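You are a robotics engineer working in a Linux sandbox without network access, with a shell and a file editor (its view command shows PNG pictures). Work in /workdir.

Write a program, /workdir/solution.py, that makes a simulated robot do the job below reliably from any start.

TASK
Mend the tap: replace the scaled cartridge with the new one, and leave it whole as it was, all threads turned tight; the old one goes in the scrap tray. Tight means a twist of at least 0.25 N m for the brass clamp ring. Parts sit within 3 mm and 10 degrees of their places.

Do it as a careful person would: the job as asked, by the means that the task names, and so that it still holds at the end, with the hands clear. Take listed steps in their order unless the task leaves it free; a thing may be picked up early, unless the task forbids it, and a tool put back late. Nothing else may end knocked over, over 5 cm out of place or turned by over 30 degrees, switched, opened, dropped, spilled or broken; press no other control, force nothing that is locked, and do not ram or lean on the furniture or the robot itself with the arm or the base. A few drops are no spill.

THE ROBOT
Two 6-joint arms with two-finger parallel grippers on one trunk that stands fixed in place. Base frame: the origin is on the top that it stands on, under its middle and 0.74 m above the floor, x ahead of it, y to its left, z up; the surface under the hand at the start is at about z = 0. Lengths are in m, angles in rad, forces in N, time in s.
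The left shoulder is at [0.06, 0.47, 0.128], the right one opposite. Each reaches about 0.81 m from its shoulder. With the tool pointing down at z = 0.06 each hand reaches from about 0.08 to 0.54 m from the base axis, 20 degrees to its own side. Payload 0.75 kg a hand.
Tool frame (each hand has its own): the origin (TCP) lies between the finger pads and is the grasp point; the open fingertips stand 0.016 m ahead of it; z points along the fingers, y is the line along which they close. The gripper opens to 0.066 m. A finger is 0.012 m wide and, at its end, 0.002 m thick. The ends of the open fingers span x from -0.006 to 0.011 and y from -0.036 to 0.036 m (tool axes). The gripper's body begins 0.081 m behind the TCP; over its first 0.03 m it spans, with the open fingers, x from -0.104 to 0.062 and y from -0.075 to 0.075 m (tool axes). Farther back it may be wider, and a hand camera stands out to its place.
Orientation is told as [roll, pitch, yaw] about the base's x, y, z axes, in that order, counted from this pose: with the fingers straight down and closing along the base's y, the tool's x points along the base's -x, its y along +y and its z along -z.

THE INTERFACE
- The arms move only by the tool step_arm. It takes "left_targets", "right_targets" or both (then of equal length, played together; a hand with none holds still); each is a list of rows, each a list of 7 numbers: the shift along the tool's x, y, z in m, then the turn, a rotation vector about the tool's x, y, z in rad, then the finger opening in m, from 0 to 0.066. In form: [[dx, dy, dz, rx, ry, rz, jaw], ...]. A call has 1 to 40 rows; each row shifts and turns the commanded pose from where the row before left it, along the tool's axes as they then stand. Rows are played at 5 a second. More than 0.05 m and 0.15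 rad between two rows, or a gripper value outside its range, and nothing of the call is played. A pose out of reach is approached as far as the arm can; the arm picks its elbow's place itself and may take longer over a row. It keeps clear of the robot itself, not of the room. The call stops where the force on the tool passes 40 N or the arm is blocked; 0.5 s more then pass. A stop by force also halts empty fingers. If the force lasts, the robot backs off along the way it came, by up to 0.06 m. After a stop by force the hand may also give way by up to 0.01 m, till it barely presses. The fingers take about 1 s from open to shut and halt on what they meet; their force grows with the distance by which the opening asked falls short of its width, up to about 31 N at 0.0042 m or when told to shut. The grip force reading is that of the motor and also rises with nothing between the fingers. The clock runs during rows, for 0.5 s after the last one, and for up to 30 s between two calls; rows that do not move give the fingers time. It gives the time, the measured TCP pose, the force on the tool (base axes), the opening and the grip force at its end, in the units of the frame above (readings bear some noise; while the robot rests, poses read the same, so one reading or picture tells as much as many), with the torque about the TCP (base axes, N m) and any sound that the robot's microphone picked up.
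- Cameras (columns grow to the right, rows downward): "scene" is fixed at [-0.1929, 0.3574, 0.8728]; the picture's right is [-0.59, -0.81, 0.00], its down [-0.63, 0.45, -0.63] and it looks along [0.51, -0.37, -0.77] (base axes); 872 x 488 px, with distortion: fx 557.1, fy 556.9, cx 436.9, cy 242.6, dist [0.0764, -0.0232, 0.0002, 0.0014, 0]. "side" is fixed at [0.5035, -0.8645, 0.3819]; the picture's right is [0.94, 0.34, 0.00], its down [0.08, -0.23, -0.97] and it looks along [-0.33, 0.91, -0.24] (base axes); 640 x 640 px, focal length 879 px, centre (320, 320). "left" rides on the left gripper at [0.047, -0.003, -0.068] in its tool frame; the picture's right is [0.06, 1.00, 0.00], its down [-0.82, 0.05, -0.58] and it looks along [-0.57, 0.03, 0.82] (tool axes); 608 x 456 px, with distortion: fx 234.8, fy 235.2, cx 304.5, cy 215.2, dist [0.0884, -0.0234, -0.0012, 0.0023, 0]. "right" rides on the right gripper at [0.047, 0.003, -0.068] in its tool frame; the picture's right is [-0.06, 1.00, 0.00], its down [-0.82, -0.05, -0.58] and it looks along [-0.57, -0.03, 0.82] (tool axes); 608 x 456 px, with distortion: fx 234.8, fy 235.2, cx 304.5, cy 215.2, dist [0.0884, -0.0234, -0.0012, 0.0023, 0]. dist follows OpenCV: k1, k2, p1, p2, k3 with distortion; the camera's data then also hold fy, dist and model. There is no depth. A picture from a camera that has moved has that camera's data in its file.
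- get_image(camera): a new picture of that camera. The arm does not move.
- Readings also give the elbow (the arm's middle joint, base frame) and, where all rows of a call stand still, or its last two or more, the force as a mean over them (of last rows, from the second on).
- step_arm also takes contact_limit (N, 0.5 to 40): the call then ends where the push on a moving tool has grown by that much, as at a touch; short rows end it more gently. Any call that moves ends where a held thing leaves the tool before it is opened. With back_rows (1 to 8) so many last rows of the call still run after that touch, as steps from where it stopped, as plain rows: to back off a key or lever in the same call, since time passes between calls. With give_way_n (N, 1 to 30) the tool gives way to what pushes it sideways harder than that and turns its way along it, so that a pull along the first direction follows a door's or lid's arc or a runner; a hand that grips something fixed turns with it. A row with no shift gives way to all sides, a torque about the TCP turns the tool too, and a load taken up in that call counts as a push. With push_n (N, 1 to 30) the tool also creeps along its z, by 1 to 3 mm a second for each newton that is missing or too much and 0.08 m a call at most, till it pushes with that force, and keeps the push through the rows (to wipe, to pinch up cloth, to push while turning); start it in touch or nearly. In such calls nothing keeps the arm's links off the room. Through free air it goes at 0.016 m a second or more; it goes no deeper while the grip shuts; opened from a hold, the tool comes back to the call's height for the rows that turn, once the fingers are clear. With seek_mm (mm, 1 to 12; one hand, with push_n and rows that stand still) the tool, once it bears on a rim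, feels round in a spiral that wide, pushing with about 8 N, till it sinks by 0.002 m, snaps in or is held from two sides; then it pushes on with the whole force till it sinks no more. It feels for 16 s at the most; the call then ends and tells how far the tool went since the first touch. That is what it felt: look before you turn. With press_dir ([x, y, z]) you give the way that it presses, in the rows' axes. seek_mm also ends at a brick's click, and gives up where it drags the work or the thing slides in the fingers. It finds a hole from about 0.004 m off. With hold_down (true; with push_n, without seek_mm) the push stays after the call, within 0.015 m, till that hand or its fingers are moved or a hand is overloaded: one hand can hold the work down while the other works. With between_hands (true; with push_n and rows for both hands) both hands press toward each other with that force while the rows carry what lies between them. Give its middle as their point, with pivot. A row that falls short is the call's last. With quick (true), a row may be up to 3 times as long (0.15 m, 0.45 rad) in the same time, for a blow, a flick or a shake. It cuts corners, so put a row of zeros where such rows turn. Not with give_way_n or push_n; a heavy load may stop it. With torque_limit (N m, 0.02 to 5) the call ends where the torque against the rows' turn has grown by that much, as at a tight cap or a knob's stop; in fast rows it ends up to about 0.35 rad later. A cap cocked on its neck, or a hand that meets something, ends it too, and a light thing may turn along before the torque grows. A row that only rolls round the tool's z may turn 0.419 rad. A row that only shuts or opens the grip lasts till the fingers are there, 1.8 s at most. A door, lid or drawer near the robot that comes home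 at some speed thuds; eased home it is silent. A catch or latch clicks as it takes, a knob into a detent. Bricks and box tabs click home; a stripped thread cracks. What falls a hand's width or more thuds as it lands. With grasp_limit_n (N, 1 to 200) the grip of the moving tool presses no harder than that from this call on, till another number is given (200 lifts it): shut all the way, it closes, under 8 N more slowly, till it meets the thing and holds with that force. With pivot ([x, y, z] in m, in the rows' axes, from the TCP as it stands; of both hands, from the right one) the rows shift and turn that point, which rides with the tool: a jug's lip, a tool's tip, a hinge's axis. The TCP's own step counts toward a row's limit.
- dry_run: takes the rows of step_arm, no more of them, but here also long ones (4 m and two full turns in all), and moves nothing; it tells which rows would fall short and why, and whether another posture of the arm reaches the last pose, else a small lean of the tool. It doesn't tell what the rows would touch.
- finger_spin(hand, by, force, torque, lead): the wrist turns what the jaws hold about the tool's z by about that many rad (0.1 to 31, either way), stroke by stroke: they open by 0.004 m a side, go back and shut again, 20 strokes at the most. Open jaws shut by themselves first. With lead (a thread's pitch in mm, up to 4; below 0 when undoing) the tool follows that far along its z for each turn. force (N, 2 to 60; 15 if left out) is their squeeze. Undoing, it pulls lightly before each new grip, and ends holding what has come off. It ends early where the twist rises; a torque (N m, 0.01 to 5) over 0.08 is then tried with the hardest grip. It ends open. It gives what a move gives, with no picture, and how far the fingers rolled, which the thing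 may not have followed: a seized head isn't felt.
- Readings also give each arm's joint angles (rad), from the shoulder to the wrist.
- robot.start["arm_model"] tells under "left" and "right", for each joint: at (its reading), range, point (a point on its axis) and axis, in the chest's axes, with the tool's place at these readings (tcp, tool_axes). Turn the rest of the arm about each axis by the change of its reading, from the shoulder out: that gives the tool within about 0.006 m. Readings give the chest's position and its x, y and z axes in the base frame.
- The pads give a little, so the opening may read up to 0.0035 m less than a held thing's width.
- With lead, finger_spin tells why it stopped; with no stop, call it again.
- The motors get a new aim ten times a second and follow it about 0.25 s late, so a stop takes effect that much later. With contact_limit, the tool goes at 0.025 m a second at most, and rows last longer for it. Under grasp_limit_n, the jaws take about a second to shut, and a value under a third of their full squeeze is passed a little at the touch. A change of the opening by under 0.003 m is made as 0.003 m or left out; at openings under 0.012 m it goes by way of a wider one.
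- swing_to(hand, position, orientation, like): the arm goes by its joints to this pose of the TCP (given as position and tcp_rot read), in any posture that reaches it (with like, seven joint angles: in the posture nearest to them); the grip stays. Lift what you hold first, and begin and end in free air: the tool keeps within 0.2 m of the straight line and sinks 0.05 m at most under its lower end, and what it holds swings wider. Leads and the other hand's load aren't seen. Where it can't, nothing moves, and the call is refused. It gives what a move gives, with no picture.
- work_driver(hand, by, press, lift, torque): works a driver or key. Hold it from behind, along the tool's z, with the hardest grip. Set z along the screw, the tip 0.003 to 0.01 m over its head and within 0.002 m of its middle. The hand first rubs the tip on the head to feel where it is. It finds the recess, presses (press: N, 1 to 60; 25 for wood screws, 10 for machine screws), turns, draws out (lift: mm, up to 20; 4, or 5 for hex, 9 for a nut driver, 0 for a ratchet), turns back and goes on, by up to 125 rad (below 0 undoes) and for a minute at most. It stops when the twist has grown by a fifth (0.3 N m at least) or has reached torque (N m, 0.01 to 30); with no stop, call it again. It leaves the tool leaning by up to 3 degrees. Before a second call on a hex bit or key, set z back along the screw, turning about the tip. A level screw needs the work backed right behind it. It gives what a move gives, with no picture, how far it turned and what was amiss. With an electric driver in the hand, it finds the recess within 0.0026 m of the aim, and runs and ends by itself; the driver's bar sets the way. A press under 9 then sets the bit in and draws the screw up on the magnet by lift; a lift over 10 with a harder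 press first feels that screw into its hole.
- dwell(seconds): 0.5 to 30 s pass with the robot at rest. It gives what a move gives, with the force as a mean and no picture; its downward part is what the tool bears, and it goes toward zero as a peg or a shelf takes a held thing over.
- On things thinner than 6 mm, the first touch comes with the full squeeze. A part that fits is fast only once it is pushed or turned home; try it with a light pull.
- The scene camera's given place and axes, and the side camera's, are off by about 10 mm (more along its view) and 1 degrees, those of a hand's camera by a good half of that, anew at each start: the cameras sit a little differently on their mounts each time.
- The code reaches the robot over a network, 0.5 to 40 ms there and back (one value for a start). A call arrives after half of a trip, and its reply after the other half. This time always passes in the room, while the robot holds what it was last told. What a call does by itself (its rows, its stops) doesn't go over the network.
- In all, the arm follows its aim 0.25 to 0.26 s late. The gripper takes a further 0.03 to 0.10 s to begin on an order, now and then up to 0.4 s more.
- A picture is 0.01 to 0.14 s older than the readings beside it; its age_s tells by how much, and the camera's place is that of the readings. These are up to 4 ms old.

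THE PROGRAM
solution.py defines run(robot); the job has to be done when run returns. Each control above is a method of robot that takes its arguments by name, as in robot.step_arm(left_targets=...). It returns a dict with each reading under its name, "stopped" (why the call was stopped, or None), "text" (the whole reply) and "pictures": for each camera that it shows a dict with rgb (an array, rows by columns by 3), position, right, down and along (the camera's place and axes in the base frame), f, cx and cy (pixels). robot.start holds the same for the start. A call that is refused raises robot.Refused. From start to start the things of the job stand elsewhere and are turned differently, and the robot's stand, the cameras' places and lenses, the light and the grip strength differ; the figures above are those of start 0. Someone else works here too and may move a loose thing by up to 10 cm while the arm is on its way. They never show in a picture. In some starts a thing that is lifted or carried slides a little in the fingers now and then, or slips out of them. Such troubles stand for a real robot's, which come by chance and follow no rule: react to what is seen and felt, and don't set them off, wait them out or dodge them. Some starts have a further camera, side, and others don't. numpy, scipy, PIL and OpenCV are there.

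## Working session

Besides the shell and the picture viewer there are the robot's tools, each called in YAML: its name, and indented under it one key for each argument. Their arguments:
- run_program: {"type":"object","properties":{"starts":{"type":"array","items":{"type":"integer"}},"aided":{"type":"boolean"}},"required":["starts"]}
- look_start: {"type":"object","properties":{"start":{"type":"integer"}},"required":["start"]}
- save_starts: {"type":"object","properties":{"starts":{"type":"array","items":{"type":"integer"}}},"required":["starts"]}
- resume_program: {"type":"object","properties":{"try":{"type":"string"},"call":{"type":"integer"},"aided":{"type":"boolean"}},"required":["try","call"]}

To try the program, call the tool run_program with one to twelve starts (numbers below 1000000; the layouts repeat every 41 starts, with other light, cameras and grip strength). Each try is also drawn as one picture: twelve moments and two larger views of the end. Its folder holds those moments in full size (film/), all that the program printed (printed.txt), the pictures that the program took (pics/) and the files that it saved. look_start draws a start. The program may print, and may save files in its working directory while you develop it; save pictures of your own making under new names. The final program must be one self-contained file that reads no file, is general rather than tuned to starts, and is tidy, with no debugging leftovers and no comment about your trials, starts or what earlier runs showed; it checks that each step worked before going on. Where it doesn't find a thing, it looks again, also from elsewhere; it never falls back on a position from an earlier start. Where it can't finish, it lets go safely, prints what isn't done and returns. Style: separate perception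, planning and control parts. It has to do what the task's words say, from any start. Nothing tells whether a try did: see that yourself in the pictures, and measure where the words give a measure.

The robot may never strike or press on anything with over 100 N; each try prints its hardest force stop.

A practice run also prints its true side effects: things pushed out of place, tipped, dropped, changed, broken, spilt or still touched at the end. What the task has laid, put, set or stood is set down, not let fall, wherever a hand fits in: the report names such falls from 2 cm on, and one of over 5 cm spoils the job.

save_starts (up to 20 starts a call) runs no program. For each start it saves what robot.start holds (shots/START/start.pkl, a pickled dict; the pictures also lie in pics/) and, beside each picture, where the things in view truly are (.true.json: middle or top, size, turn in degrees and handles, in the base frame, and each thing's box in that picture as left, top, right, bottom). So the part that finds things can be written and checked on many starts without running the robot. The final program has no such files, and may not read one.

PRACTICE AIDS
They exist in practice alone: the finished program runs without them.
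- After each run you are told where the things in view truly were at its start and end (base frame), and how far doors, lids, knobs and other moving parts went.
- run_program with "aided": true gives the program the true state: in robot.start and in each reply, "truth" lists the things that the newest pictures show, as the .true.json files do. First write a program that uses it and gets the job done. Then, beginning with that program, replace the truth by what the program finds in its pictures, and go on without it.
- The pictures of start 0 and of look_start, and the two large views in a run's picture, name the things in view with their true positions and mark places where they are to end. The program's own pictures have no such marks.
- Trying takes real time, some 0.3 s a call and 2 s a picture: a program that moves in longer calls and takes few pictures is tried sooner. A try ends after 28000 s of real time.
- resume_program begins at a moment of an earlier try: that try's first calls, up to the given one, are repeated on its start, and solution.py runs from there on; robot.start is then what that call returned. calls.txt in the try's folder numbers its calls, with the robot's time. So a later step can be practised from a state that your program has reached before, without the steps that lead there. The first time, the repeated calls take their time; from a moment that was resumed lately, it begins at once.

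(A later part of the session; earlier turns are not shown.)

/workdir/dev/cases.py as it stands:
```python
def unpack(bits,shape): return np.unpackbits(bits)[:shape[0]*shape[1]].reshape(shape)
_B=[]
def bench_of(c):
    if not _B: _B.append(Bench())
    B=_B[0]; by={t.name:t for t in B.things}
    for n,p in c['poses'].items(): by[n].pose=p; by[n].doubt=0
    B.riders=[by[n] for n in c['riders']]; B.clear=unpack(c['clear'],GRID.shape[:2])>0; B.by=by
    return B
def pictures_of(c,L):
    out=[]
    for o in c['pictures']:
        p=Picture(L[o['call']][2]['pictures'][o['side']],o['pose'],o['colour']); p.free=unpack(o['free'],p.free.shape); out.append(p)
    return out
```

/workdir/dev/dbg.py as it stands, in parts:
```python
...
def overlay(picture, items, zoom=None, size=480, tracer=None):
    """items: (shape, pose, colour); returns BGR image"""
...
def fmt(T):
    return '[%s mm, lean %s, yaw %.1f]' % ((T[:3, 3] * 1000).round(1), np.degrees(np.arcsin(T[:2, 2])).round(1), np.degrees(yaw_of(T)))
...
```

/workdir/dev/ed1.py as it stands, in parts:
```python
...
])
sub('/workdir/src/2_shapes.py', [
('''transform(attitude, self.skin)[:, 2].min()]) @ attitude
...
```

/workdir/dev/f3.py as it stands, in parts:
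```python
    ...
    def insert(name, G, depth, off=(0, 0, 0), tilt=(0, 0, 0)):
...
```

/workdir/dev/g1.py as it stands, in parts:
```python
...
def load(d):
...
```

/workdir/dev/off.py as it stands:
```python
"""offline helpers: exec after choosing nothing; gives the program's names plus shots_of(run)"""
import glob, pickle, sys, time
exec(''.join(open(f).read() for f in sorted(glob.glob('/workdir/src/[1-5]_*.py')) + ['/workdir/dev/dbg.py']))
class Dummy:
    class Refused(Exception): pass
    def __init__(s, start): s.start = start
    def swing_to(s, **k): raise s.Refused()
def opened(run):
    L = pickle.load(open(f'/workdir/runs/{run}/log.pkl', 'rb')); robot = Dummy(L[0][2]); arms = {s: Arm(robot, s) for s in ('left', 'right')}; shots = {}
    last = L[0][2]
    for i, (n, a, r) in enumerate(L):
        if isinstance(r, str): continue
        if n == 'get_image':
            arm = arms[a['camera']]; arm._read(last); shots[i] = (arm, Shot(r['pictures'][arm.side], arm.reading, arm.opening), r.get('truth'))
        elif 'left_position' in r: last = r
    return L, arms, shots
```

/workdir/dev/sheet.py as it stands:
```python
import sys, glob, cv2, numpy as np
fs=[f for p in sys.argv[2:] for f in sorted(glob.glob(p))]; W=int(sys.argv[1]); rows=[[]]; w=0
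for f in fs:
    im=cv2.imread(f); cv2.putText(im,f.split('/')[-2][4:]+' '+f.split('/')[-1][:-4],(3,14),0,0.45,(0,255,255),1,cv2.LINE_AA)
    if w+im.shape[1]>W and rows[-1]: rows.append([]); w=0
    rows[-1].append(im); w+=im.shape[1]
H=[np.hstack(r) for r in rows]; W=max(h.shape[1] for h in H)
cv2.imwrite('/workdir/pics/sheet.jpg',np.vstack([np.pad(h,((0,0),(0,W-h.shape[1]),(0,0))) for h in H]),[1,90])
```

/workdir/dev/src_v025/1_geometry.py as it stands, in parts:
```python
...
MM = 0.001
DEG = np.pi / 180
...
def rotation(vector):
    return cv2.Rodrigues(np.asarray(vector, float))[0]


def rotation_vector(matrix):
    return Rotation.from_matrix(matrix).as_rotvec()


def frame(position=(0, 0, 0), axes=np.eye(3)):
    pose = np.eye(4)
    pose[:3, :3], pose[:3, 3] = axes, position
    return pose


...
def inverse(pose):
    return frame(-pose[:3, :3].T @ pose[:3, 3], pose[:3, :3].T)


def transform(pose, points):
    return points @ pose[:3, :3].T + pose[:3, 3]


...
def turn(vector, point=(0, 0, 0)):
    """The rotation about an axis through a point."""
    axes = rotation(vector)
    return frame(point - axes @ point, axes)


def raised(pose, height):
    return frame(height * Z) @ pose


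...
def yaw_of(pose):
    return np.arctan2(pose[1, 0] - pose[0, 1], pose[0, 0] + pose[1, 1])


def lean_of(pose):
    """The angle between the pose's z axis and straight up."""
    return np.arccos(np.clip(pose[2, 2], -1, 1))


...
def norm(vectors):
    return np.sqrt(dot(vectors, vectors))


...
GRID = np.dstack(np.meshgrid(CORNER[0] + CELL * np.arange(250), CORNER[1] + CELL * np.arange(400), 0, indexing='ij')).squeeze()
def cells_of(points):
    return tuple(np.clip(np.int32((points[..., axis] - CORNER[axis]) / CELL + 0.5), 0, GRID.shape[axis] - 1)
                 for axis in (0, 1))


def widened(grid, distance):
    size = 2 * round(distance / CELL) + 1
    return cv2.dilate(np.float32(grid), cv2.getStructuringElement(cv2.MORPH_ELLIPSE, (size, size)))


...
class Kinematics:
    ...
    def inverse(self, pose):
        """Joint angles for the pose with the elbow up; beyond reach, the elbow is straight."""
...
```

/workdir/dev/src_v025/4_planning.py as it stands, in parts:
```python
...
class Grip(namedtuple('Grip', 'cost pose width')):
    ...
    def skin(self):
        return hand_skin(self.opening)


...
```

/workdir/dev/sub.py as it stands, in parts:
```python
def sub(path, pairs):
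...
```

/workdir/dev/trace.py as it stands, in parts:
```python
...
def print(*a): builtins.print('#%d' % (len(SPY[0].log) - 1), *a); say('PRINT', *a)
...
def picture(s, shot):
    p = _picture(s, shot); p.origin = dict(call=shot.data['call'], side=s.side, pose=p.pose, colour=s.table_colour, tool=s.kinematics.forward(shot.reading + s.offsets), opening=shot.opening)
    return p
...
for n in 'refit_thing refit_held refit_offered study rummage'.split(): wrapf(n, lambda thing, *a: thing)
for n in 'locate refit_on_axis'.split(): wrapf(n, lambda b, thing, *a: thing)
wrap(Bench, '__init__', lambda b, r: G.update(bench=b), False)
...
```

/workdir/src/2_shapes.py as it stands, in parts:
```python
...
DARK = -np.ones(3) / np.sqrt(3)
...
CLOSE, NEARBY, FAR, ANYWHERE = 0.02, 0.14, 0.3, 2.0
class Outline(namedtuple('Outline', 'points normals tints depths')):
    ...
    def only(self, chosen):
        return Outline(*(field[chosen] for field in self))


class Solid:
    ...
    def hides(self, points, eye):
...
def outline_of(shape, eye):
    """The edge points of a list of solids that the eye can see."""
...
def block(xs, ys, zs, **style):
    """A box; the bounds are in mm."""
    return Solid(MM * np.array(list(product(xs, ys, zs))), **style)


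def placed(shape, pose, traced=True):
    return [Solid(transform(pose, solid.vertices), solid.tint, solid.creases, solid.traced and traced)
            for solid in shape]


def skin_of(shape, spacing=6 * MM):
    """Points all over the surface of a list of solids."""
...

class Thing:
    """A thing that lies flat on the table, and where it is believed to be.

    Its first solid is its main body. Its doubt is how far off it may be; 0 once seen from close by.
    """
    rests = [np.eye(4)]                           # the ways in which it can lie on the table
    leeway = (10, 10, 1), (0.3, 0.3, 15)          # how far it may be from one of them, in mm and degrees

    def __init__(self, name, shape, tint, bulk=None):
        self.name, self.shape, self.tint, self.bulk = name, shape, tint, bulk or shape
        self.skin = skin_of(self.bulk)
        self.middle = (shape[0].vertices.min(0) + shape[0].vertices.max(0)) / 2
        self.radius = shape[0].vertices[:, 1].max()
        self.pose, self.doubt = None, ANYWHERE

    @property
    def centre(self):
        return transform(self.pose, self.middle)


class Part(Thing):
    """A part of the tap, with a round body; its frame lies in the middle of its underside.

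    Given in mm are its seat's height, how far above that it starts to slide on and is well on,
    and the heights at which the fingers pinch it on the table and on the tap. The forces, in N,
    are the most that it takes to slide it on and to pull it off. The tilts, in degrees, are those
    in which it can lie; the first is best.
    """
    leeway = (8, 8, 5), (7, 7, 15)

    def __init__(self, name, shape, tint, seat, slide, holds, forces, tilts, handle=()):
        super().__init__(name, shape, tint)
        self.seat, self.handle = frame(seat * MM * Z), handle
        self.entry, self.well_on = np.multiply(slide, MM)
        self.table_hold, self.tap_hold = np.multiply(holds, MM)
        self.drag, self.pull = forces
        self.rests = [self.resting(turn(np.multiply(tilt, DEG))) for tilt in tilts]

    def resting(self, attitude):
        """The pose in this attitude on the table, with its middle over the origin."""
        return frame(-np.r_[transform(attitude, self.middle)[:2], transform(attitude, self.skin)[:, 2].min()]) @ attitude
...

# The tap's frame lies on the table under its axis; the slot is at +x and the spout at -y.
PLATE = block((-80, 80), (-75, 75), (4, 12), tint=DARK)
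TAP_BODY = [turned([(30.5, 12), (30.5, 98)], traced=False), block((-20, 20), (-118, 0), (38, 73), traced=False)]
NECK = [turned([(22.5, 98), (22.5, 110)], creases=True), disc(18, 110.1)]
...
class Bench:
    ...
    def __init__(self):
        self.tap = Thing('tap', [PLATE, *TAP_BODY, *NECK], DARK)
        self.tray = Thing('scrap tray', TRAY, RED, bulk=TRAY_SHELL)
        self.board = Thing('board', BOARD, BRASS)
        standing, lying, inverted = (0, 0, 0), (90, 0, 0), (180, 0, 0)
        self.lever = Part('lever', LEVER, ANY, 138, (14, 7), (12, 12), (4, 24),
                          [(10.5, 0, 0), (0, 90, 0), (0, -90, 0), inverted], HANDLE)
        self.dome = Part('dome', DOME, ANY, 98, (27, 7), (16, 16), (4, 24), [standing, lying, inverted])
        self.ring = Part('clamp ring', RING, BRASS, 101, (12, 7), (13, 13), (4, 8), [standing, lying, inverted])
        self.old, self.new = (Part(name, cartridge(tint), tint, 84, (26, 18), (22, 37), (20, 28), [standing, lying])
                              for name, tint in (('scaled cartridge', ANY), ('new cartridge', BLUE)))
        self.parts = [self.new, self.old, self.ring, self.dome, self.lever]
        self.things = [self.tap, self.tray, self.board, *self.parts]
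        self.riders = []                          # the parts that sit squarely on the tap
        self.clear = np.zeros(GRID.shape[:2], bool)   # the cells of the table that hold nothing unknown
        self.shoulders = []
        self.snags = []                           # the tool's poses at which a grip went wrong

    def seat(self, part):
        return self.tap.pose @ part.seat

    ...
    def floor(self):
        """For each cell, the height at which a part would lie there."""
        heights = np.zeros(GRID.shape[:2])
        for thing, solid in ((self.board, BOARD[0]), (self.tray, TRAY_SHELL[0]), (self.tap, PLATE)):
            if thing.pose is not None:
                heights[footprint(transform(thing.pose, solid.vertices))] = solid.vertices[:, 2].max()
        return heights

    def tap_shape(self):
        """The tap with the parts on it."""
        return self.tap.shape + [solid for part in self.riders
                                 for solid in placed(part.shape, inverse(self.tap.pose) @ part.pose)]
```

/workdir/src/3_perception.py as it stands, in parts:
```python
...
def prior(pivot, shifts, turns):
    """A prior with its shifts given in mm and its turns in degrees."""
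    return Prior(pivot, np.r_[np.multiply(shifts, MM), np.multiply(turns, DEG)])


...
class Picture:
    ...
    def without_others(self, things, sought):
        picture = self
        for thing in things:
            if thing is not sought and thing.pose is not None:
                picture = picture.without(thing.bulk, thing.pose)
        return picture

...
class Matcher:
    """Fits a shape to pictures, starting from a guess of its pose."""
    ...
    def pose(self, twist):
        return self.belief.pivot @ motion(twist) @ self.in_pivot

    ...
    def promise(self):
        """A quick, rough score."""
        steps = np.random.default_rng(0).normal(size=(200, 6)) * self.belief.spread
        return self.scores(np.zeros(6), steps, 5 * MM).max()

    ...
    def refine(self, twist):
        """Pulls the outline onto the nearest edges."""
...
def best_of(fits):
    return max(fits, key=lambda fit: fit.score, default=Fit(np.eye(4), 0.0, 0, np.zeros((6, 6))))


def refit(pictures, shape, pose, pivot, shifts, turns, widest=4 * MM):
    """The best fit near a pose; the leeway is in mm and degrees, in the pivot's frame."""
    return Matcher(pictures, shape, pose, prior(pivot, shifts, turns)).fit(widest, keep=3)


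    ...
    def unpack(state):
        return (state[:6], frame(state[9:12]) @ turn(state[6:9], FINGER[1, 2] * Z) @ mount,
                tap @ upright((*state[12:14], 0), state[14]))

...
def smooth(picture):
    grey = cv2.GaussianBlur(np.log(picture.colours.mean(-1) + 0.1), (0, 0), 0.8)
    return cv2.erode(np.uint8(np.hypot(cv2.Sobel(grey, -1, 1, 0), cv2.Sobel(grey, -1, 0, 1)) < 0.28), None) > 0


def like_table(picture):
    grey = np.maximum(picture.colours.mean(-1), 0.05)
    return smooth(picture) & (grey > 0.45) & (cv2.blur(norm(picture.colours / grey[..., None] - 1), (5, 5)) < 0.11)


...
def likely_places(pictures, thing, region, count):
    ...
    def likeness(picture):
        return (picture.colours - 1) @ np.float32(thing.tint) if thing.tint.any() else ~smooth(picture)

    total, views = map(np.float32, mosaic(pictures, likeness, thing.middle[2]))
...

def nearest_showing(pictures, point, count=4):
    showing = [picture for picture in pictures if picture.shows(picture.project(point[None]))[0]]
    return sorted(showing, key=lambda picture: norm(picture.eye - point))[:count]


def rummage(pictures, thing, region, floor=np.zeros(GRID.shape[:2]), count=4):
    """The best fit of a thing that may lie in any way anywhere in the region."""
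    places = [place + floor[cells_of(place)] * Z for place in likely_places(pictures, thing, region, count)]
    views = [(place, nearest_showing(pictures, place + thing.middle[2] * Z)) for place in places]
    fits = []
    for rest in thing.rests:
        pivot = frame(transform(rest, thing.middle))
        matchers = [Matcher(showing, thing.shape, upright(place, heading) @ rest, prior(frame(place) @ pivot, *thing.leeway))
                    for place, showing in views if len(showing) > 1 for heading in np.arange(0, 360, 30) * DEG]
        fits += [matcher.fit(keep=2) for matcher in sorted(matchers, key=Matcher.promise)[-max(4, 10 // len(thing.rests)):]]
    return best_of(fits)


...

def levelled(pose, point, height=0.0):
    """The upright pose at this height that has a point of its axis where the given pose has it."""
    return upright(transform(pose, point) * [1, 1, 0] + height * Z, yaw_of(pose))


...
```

```bash
cd /workdir; cp -r src dev/src_v026; cat > /tmp/e.py <<'EOF'
import sys; sys.path.insert(0,'/workdir/dev')
from sub import sub
sub('/workdir/src/2_shapes.py', [
(('class Thing:', "# The tap's frame lies"), '''class Thing:
    """A thing that lies flat on the table, and where it is believed to be.

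    Its first solid is its main body. Its doubt is how far off it may be; 0 once seen from close by.
    """
    leeway = (10, 10, 1), (0.3, 0.3, 15)          # how far it may be from a rough guess, in mm and degrees

    def __init__(self, name, shape, tint, bulk=None, most_turn=180):
        self.name, self.shape, self.tint, self.bulk, self.most_turn = name, shape, tint, bulk or shape, most_turn
        self.skin = skin_of(self.bulk)
        self.middle = (shape[0].vertices.min(0) + shape[0].vertices.max(0)) / 2
        self.radius = shape[0].vertices[:, 1].max()
        self.pose, self.doubt = None, ANYWHERE

    @property
    def centre(self):
        return transform(self.pose, self.middle)

    def attitudes(self):
        """The ways in which it may be turned, in rough steps."""
        yaw = 0 if self.pose is None else yaw_of(self.pose)
        return [turn((yaw + step * DEG) * Z) for step in range(-self.most_turn, self.most_turn + 1, 30)]

    def resting(self, attitude):
        """The pose in this attitude on the table, with its middle over the origin."""
        corners = transform(attitude, np.vstack([solid.vertices for solid in self.bulk]))
        return frame(-np.r_[transform(attitude, self.middle)[:2], corners[:, 2].min()]) @ attitude


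class Part(Thing):
    """A part of the tap, with a round body; its frame lies in the middle of its underside.

    Given in mm are its seat's height, how far above that it starts to slide on and is well on,
    and the heights at which the fingers pinch it on the table and on the tap. The forces, in N,
    are the most that it takes to slide it on and to pull it off. The tilts, in degrees, are those
    in which it can be laid down; the first is best.
    """
    leeway = (8, 8, 5), (10, 10, 12)

    def __init__(self, name, shape, tint, seat, slide, holds, forces, tilts, handle=()):
        super().__init__(name, shape, tint)
        self.seat, self.handle = frame(seat * MM * Z), handle
        self.entry, self.well_on = np.multiply(slide, MM)
        self.table_hold, self.tap_hold = np.multiply(holds, MM)
        self.drag, self.pull = forces
        self.rests = [self.resting(turn(np.multiply(tilt, DEG))) for tilt in tilts]

    def attitudes(self):
        if self.handle:
            angles = product(range(0, 360, 30), (-30, 0, 30), range(0, 360, 90))
        else:
            angles = [(heading, tilt, 0) for tilt, step in zip(range(0, 181, 30), (360, 60, 36, 30, 36, 60, 360))
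                      for heading in range(0, 360, step)]
        return [frame(axes=Rotation.from_euler('ZXY', three, degrees=True).as_matrix()) for three in angles]

    def fall(self):
        """Takes the part to have landed somewhere round the place below it."""
        self.pose, self.doubt = frame(self.centre * [1, 1, 0]) @ self.rests[0], NEARBY


'''),
("Thing('tap', [PLATE, *TAP_BODY, *NECK], DARK)", "Thing('tap', [PLATE, *TAP_BODY, *NECK], DARK, most_turn=30)"),
])
sub('/workdir/src/3_perception.py', [
("if thing.tint.any() else ~smooth(picture)\n", "if thing.tint.any() else 2.0 - smooth(picture) - like_table(picture)\n"),
(('def rummage(', 'def levelled('), '''def climb(pictures, thing, fit):
    """Fits again and again from the last fit, as long as that gets better."""
    for _ in range(5):
        again = refit(pictures, thing.shape, fit.pose, frame(transform(fit.pose, thing.middle)), *np.multiply(thing.leeway, 0.6))
        if again.score < fit.score + 0.01:
            break
        fit = again
    return fit


def fits_from(pictures, thing, guesses):
    """The few best fits that grow out of many rough guesses."""
    matchers = []
    for guess in guesses:
        centre = transform(guess, thing.middle)
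        showing = nearest_showing(pictures, centre)
        if len(showing) > 1:
            matchers.append(Matcher(showing, thing.shape, guess, prior(frame(centre), *thing.leeway)))
    fits = [(matcher.pictures, matcher.fit(keep=2)) for matcher in sorted(matchers, key=Matcher.promise)[-12:]]
    return [climb(showing, thing, fit) for showing, fit in sorted(fits, key=lambda pair: pair[1].score)[-3:]]


def rummage(pictures, thing, region, floor=np.zeros(GRID.shape[:2]), count=4):
    """The best fit of a thing that may lie in any way anywhere in the region."""
    rests = [thing.resting(attitude) for attitude in thing.attitudes()]
    return best_of(fits_from(pictures, thing, [frame(place + floor[cells_of(place)] * Z) @ rest
                                               for place in likely_places(pictures, thing, region, count) for rest in rests]))


def covered_score(pictures, bench, part, pose):
    """How well the tap's edges show where the part, in this pose, would hide them."""
    tap = bench.tap.pose
    cover = placed(part.shape, inverse(tap) @ pose)

    def covered(shape, eye):
        outline = outline_of(shape, eye)
        return outline.only(np.any([solid.hides(outline.points, eye) for solid in cover], 0))

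    return Matcher(pictures, bench.tap_shape(), tap, prior(tap, (1.5, 1.5, 1), (0.1, 0.1, 0.5)), covered).refine(np.zeros(6)).score


def rummage_on_tap(pictures, bench, part):
    """The best fit of a part that has fallen back onto the tap and may hang askew."""
    guesses = [raised(bench.seat(part), height) @ turn(rotation_vector(attitude[:3, :3]), part.middle)
               for height in np.arange(0, part.entry + 20 * MM, 10 * MM)
               for attitude in part.attitudes() if lean_of(attitude) < (35 if part.handle else 65) * DEG]
    return best_of(fit for fit in fits_from(pictures, part, guesses)
                   if transform(fit.pose, part.middle)[2] > transform(part.seat, part.middle)[2] - 4 * MM
                   and fit.score > covered_score(pictures, bench, part, fit.pose))


def locate(pictures, bench, thing, region, count):
    """The best fit of a thing in a region, among the other things."""
    pictures_without = [picture.without_others(bench.things, thing) for picture in pictures]
    if thing not in bench.parts:
        return rummage(pictures_without, thing, region, count=count)
    fits = [rummage(pictures_without, thing, region, bench.floor(), count)]
    if region[cells_of(bench.tap.pose[:3, 3])]:
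        fits.append(rummage_on_tap(pictures, bench, thing))
    return best_of(fits)


'''),
("def nearest_showing(pictures, point, count=4):", "def nearest_showing(pictures, point, count=3):"),
])
EOF
python /tmp/e.py; sed -i "s/for n in 'locate refit_on_axis'/for n in 'locate rummage_on_tap'/" dev/trace.py
cat > dev/k4.py <<'EOF'
"""benchmark of locate: k4.py glob..."""
import os; os.environ['OMP_NUM_THREADS']=os.environ['OPENBLAS_NUM_THREADS']='1'
exec(open('/workdir/dev/off.py').read()); exec(open('/workdir/dev/cases.py').read())
cv2.setNumThreads(1)
from multiprocessing import Pool
def err(part,pose,t):
    c=transform(pose,(part.skin.min(0)+part.skin.max(0))/2)
    return norm(c-t['centre'])*1000, np.degrees(lean_of(pose))-t['tilt']
def one(f):
    c=pickle.load(open(f,'rb')); B=bench_of(c); P=pictures_of(c,c['data']); part=B.by[c['thing']]
    B.riders=[r for r in B.riders if r is not part]
    region=unpack(c['args'][0],GRID.shape[:2])>0; count=c['args'][1]; close=region.sum()<400
    if close: region=norm((GRID-part.centre)[...,:2])<0.03+(0.1 if part.handle else 0); count=3 if part.handle else 1
    else: region=widened(B.clear,0.025)>0; count=6
    t0=time.process_time(); fit=locate(P,B,part,region,count); dt=time.process_time()-t0
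    t=c['true']; s='%-22s %-9s %s %2d old %.2f new %.2f'%(f.split('/')[-1][:-4],part.name[-9:],'close' if close else 'wide ',len(P),c['score'],fit.score)
    if t: s+='  err old %3.0f %4.0f new %3.0f %4.0f'%(*err(part,c['pose'],t),*err(part,fit.pose,t))+' tilt %d'%t['tilt']+(' floor' if t['centre'][2]<-0.1 else '')
    else: s+='  moved %3.0f lean %.0f -> %.0f'%(1000*norm(transform(fit.pose,part.middle)-transform(c['pose'],part.middle)),np.degrees(lean_of(c['pose'])),np.degrees(lean_of(fit.pose)))
    ims=[overlay(p,[(part.shape,fit.pose,(0,0,255))],True,240) for p in (nearest_showing(P,transform(fit.pose,part.middle)) or P[:1])]
    os.makedirs('/workdir/bench/out',exist_ok=True); cv2.imwrite('/workdir/bench/out/'+f.split('/')[-1][:-4]+'.jpg',np.hstack(ims))
    return s+' %.0fs'%dt
fs=[f for p in sys.argv[1:] for f in sorted(glob.glob('/workdir/bench/'+p+'*.pkl'))]
with Pool(2) as pool:
    for s in pool.imap(one,fs): print(s,flush=True)
EOF
time python dev/k4.py 024 025 026_start5 026_start7 026_start9 026_start2
```

```text
024_start0_0102        lever     wide   3 old 0.28 new 0.30  err old  10  -62 new  19    6 tilt 157 10s
024_start0_0114        lever     close  3 old 0.23 new 0.35  err old   9  -65 new  16  -12 tilt 157 9s
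024_start0_0121        lever     wide   3 old 0.27 new 0.40  err old  45  -71 new 358   12 tilt 157 10s
024_start0_0132        lever     close  3 old 0.28 new 0.67  err old   8   17 new  76   -1 tilt 157 9s
024_start0_0281        cartridge close  3 old 0.62 new 0.61  err old   4    0 new   2    0 tilt 0 6s
024_start0_0536        lamp ring wide   3 old 0.31 new 0.33  err old  94   94 new  94   84 tilt 0 3s
024_start16_0265       cartridge close  3 old 0.52 new 0.55  err old   2    0 new   2    0 tilt 0 6s
024_start16_0327       lamp ring close  3 old 0.09 new 0.09  err old  88    2 new  91   55 tilt 0 6s
024_start16_0334       lamp ring wide   3 old 0.76 new 0.76  err old   5    0 new   5    1 tilt 0 2s
024_start16_0346       lamp ring close  3 old 0.53 new 0.54  err old   6    2 new   6    3 tilt 0 8s
025_start0_0227        cartridge wide   3 old 0.51 new 0.47  err old   3    0 new   3    0 tilt 0 3s
025_start0_0238        cartridge close  3 old 0.45 new 0.48  err old   6    0 new   3    0 tilt 0 7s
025_start0_0267        cartridge close  3 old 0.65 new 0.65  err old   4    0 new   4    0 tilt 0 6s
025_start12_0247       cartridge close  3 old 0.47 new 0.49  err old   4   -2 new   4   -1 tilt 90 3s
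025_start16_0235       cartridge wide   3 old 0.48 new 0.49  err old   4   -0 new   4   -0 tilt 1 8s
025_start16_0244       cartridge close  3 old 0.00 new 0.44  err old 285   -1 new   4    1 tilt 1 6s
025_start16_0252       cartridge wide   3 old 0.29 new 0.48  err old 195   92 new   4    0 tilt 1 8s
025_start16_0262       cartridge close  3 old 0.17 new 0.00  err old 195    2 new 285   -1 tilt 1 0s
025_start16_0269       cartridge wide   3 old 0.28 new 0.54  err old 265    4 new   4   -0 tilt 1 6s
025_start16_0279       cartridge close  3 old 0.00 new 0.00  err old 285   -1 new 285   -1 tilt 1 0s
025_start16_0443       cartridge close  3 old 0.48 new 0.52  err old   5    0 new   2    0 tilt 0 6s
025_start26_0242       cartridge close  3 old 0.49 new 0.51  err old   3   -0 new   3   -0 tilt 15 5s
026_start5_0104        lever     wide   3 old 0.31 new 0.31  err old  28  -88 new  23  -92 tilt 180 9s
026_start5_0116        lever     close  3 old 0.21 new 0.23  err old  64  -92 new  35  -80 tilt 180 8s
026_start5_0124        lever     wide   3 old 0.34 new 0.36  err old  30  -97 new  30 -100 tilt 180 3s
026_start5_0135        lever     close  3 old 0.19 new 0.21  err old  19  -87 new   4 -106 tilt 180 7s
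026_start5_0144        lever     wide   3 old 0.33 new 0.38  err old 305 -174 new  37  -90 tilt 180 3s
026_start5_0153        lever     close  3 old 0.00 new 0.29  err old 337 -180 new 254 -101 tilt 180 12s
026_start7_0202        lamp ring wide   3 old 0.64 new 0.65  err old   8    1 new   8    1 tilt 0 7s
026_start7_0211        lamp ring close  3 old 0.50 new 0.50  err old   8    2 new   8    2 tilt 0 7s
026_start7_0250        lamp ring wide   3 old 0.22 new 0.59  err old   8  -30 new   8    1 tilt 42 7s
026_start7_0256        lamp ring wide   3 old 0.21 new 0.63  err old  17  -34 new   9    2 tilt 42 6s
026_start7_0265        lamp ring wide   3 old 0.28 new 0.68  err old  24  -39 new   8    2 tilt 42 6s
026_start7_0273        lamp ring close  3 old 0.21 new 0.52  err old  12  -39 new   8   -1 tilt 42 9s
026_start7_0305        lamp ring wide  12 old 0.33 new 0.56  err old  24  -39 new  11   -3 tilt 42 6s
026_start7_0316        lamp ring close  3 old 0.21 new 0.51  err old  12  -39 new   8    0 tilt 42 8s
026_start9_0107        lever     wide   3 old 0.32 new 0.47  err old  68   -6 new 423  -11 tilt 180 9s
026_start9_0119        lever     close  3 old 0.25 new 0.28  err old  66   -7 new  65  -14 tilt 180 8s
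026_start9_0128        lever     wide   3 old 0.30 new 0.51  err old  70   -2 new   8   -3 tilt 180 11s
026_start9_0139        lever     close  3 old 0.24 new 0.49  err old  69   -7 new   5   -0 tilt 180 6s
026_start9_0147        lever     wide   3 old 0.55 new 0.42  err old   5   -1 new  64   -2 tilt 180 10s
026_start2_0143        dome      wide   3 old 0.48 new 0.47  err old   4    1 new   4    1 tilt 0 8s
026_start2_0154        dome      close  3 old 0.51 new 0.51  err old   4    2 new   4    2 tilt 0 8s
026_start2_0186        dome      wide   3 old 0.18 new 0.32  err old 895   98 new 874  100 tilt 0 floor 4s
026_start2_0193        dome      wide   3 old 0.16 new 0.41  err old 887   89 new 1017   51 tilt 0 floor 4s
026_start2_0201        dome      wide   3 old 0.19 new 0.30  err old 758   89 new 873   92 tilt 0 floor 2s
026_start2_0230        dome      wide  12 old 0.31 new 0.39  err old 1276   79 new 1123  120 tilt 0 floor 7s
026_start2_0239        dome      close  3 old 0.19 new 0.22  err old 1263   90 new 1266   90 tilt 0 floor 5s
026_start2_0248        dome      wide   3 old 0.15 new 0.46  err old 882  178 new 1017   50 tilt 0 floor 4s
real	2m41.880s
user	4m58.237s
sys	0m17.377s
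```

```bash
cd /workdir; sed -i "s/f.split('\/')\[-2\]\[4:\]+' '+f.split('\/')\[-1\]\[:-4\]/f.split('\/')[-2][4:]+' '+f.split('\/')[-1][:-4]/" dev/sheet.py; python dev/sheet.py 1440 bench/out/024_start0_01* bench/out/026_start9_0107* bench/out/026_start9_0147* bench/out/026_start2_0193* bench/out/026_start2_0248* bench/out/026_start5_0104* bench/out/026_start5_0135*  bench/out/024_start0_0536* bench/out/026_start9_0139*
```

```text
(no output)
```

View /workdir/pics/sheet.jpg

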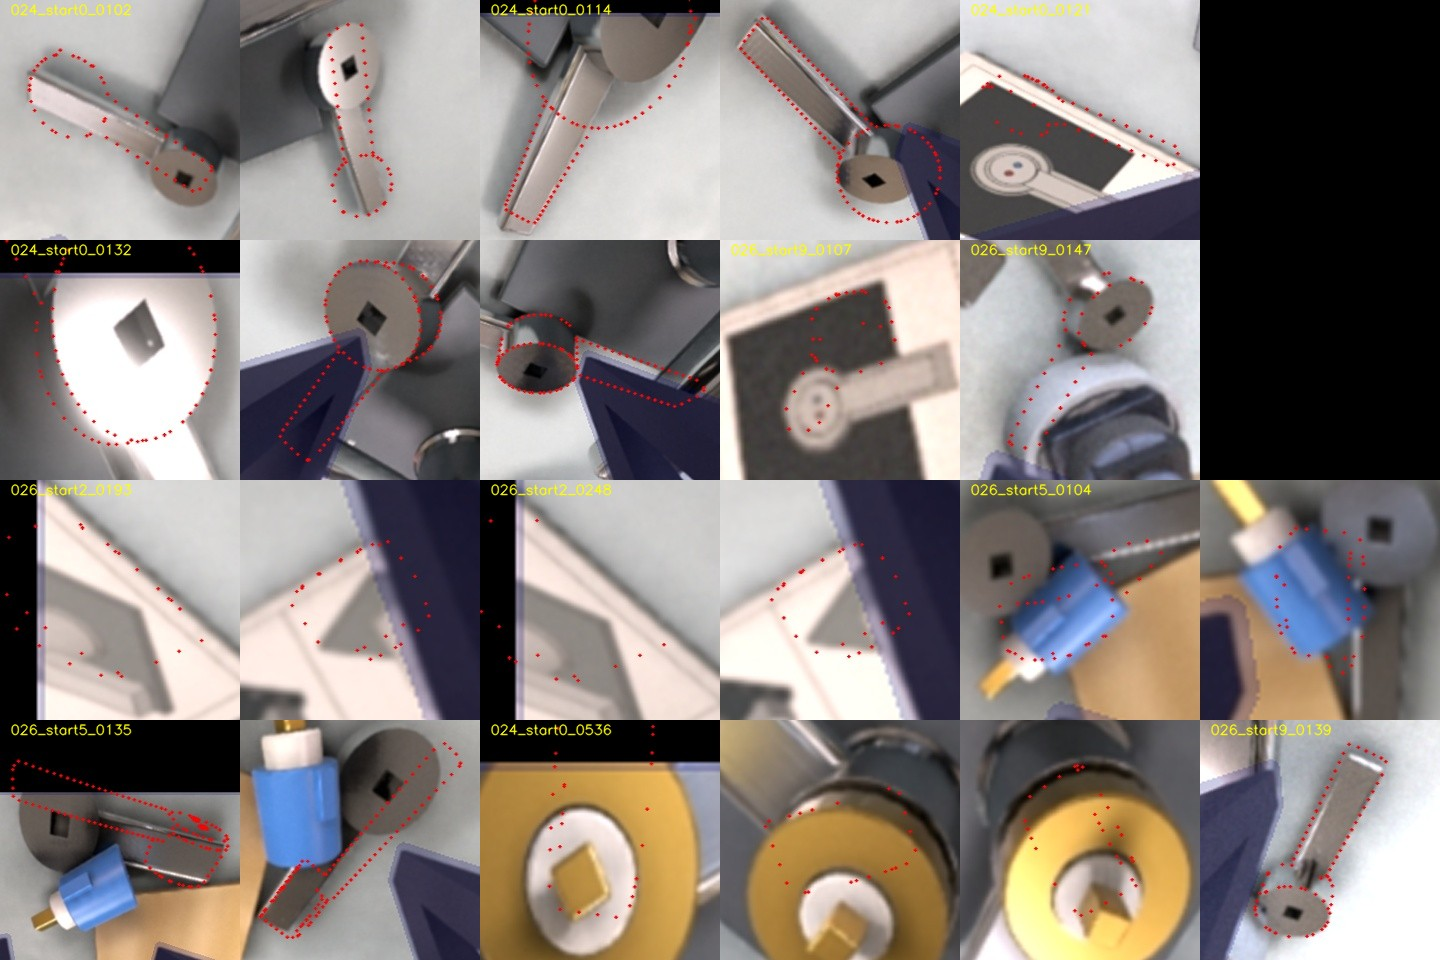

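```bash
cd /workdir; cat > dev/k5.py <<'EOF'
exec(open('/workdir/dev/off.py').read()); exec(open('/workdir/dev/cases.py').read())
rows=[]
for f in sys.argv[1:]:
    c=pickle.load(open(f'/workdir/bench/{f}.pkl','rb')); P=pictures_of(c,c['data'])
    rows.append(np.hstack([cv2.resize(overlay(p,[]),(500,375),interpolation=cv2.INTER_AREA) for p in P[:3]]))
cv2.imwrite('/workdir/pics/sheet.jpg',np.vstack(rows))
EOF
python dev/k5.py 026_start9_0139 024_start0_0132 024_start0_0102
```

```text
(no output)
```

View /workdir/pics/sheet.jpg

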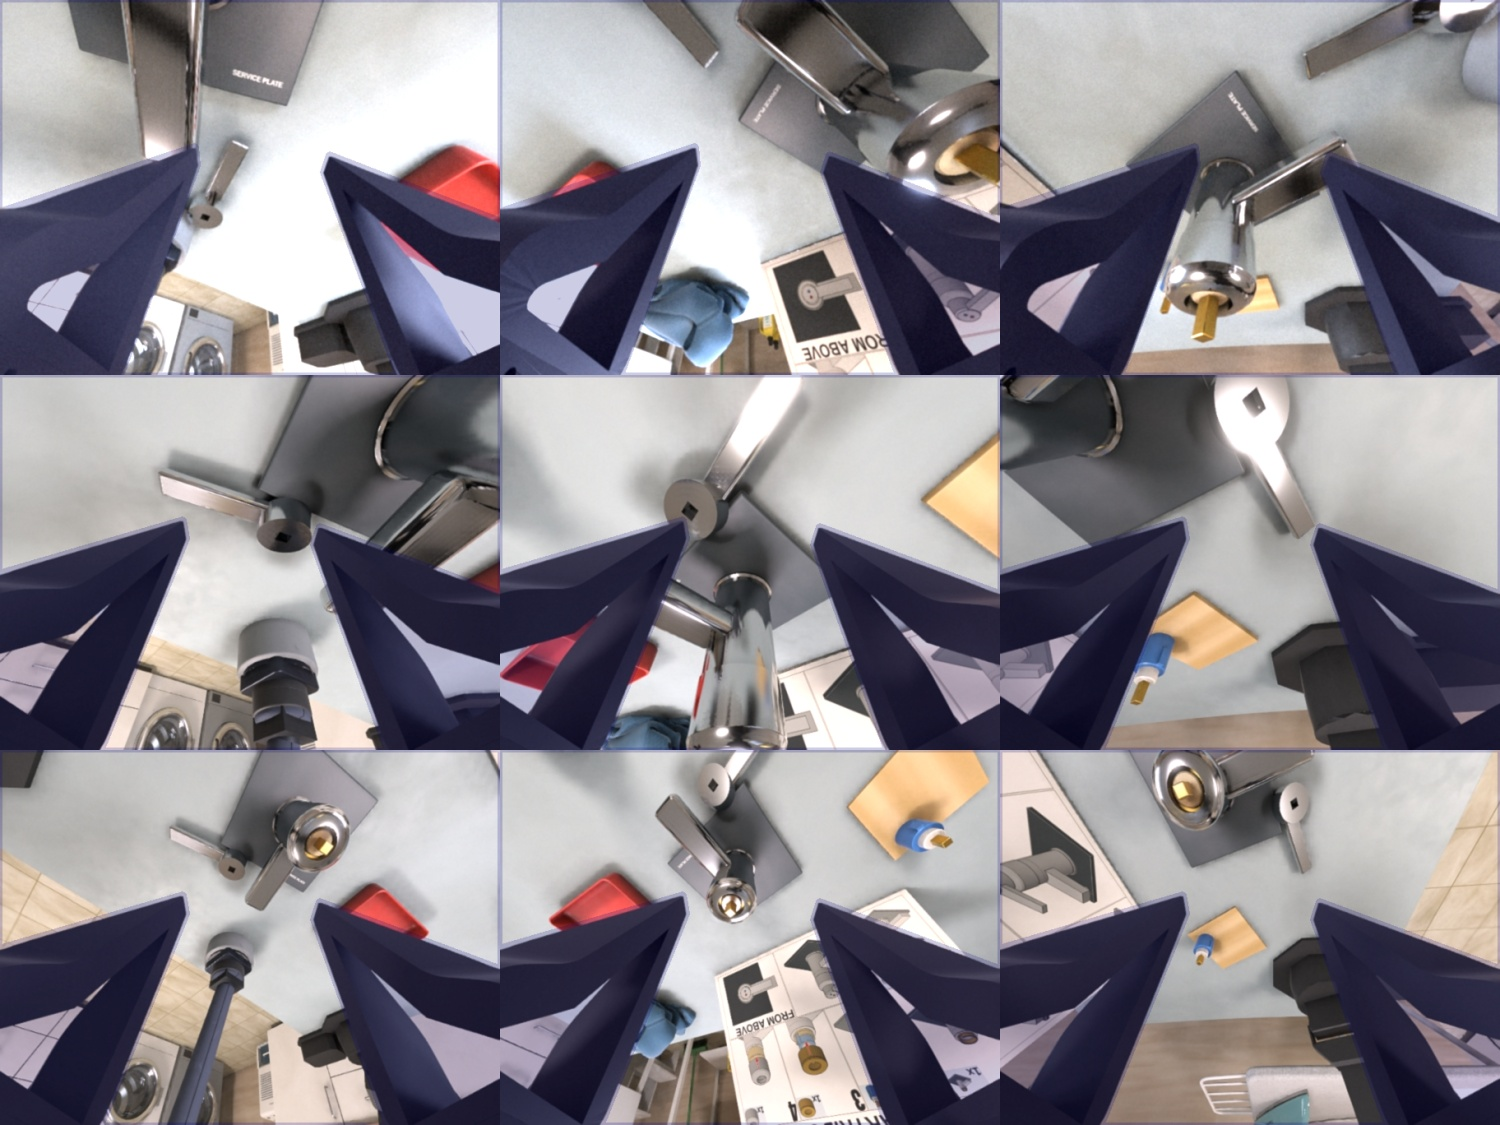

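```bash
cd /workdir; cat > dev/k6.py <<'EOF'
exec(open('/workdir/dev/off.py').read()); exec(open('/workdir/dev/cases.py').read())
def truepose(part,P,t):
    box=(part.skin.min(0)+part.skin.max(0))/2; fits=[]
    for h in range(0,360,30):
        R=rotation(np.radians(h)*Z)@rotation(np.radians(t['tilt'])*X)@rotation(-np.radians(h)*Z)
        for y in (t['yaw'],t['yaw']+180):
          for s in (1,-1):
            A=R@rotation(s*np.radians(y)*Z); g=frame(np.array(t['centre'])-A@box,A)
            m=Matcher(P,part.shape,g,prior(frame(t['centre']),(4,4,4),(8,8,8))); fits.append((m.promise(),m))
    return best_of(climb(P,part,m.fit(keep=2)) for _,m in sorted(fits,key=lambda p:-p[0])[:6])
ims=[]
for f in ['024_start0_0132','024_start0_0102','026_start9_0147','026_start5_0116']:
    c=pickle.load(open(f'/workdir/bench/{f}.pkl','rb')); B=bench_of(c); P=pictures_of(c,c['data']); part=B.lever
    P=[p.without_others(B.things,part) for p in P]
    fit=truepose(part,P,c['true']); print(f,'%.2f'%fit.score,fmt(fit.pose),np.degrees(lean_of(fit.pose)))
    print('  hole',[(h,round(refit(P,[block((-h,h),(-h,h),(0,0.1),tint=DARK)],fit.pose,fit.pose,(.5,.5,.3),(.2,.2,1)).score,2)) for h in (4,4.25,4.5,4.75,5,5.25,5.5,6)])
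    ims.append(np.hstack([overlay(p,[(part.shape+[block((-4.6,4.6),(-4.6,4.6),(0,0.1))],fit.pose,(0,0,255))],True,400) for p in P]))
cv2.imwrite('/workdir/pics/sheet.jpg',np.vstack(ims))
EOF
python dev/k6.py
```

```text
024_start0_0132 0.55 [[138.1 129.6  30.5] mm, lean [22.6  6.3], yaw -172.2] 156.45127153383996
  hole [(4, np.float64(0.27)), (4.25, np.float64(0.37)), (4.5, np.float64(0.47)), (4.75, np.float64(0.69)), (5, np.float64(0.69)), (5.25, np.float64(0.52)), (5.5, np.float64(0.41)), (6, np.float64(0.31))]
024_start0_0102 0.59 [[138.  128.6  30.5] mm, lean [22.6  6. ], yaw -173.8] 156.48893457994902
  hole [(4, np.float64(0.48)), (4.25, np.float64(0.64)), (4.5, np.float64(0.78)), (4.75, np.float64(0.84)), (5, np.float64(0.79)), (5.25, np.float64(0.66)), (5.5, np.float64(0.51)), (6, np.float64(0.27))]
026_start9_0147 0.57 [[ 78.9 -34.8  22.8] mm, lean [ 0.5 -1.7], yaw 107.8] 178.25834293018374
  hole [(4, np.float64(0.54)), (4.25, np.float64(0.61)), (4.5, np.float64(0.65)), (4.75, np.float64(0.64)), (5, np.float64(0.58)), (5.25, np.float64(0.5)), (5.5, np.float64(0.4)), (6, np.float64(0.22))]
026_start5_0116 0.43 [[161.7 215.   22.9] mm, lean [-3.8  1.9], yaw 155.5] 175.7807644349081
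  hole [(4, np.float64(0.33)), (4.25, np.float64(0.42)), (4.5, np.float64(0.46)), (4.75, np.float64(0.52)), (5, np.float64(0.43)), (5.25, np.float64(0.36)), (5.5, np.float64(0.33)), (6, np.float64(0.27))]
```

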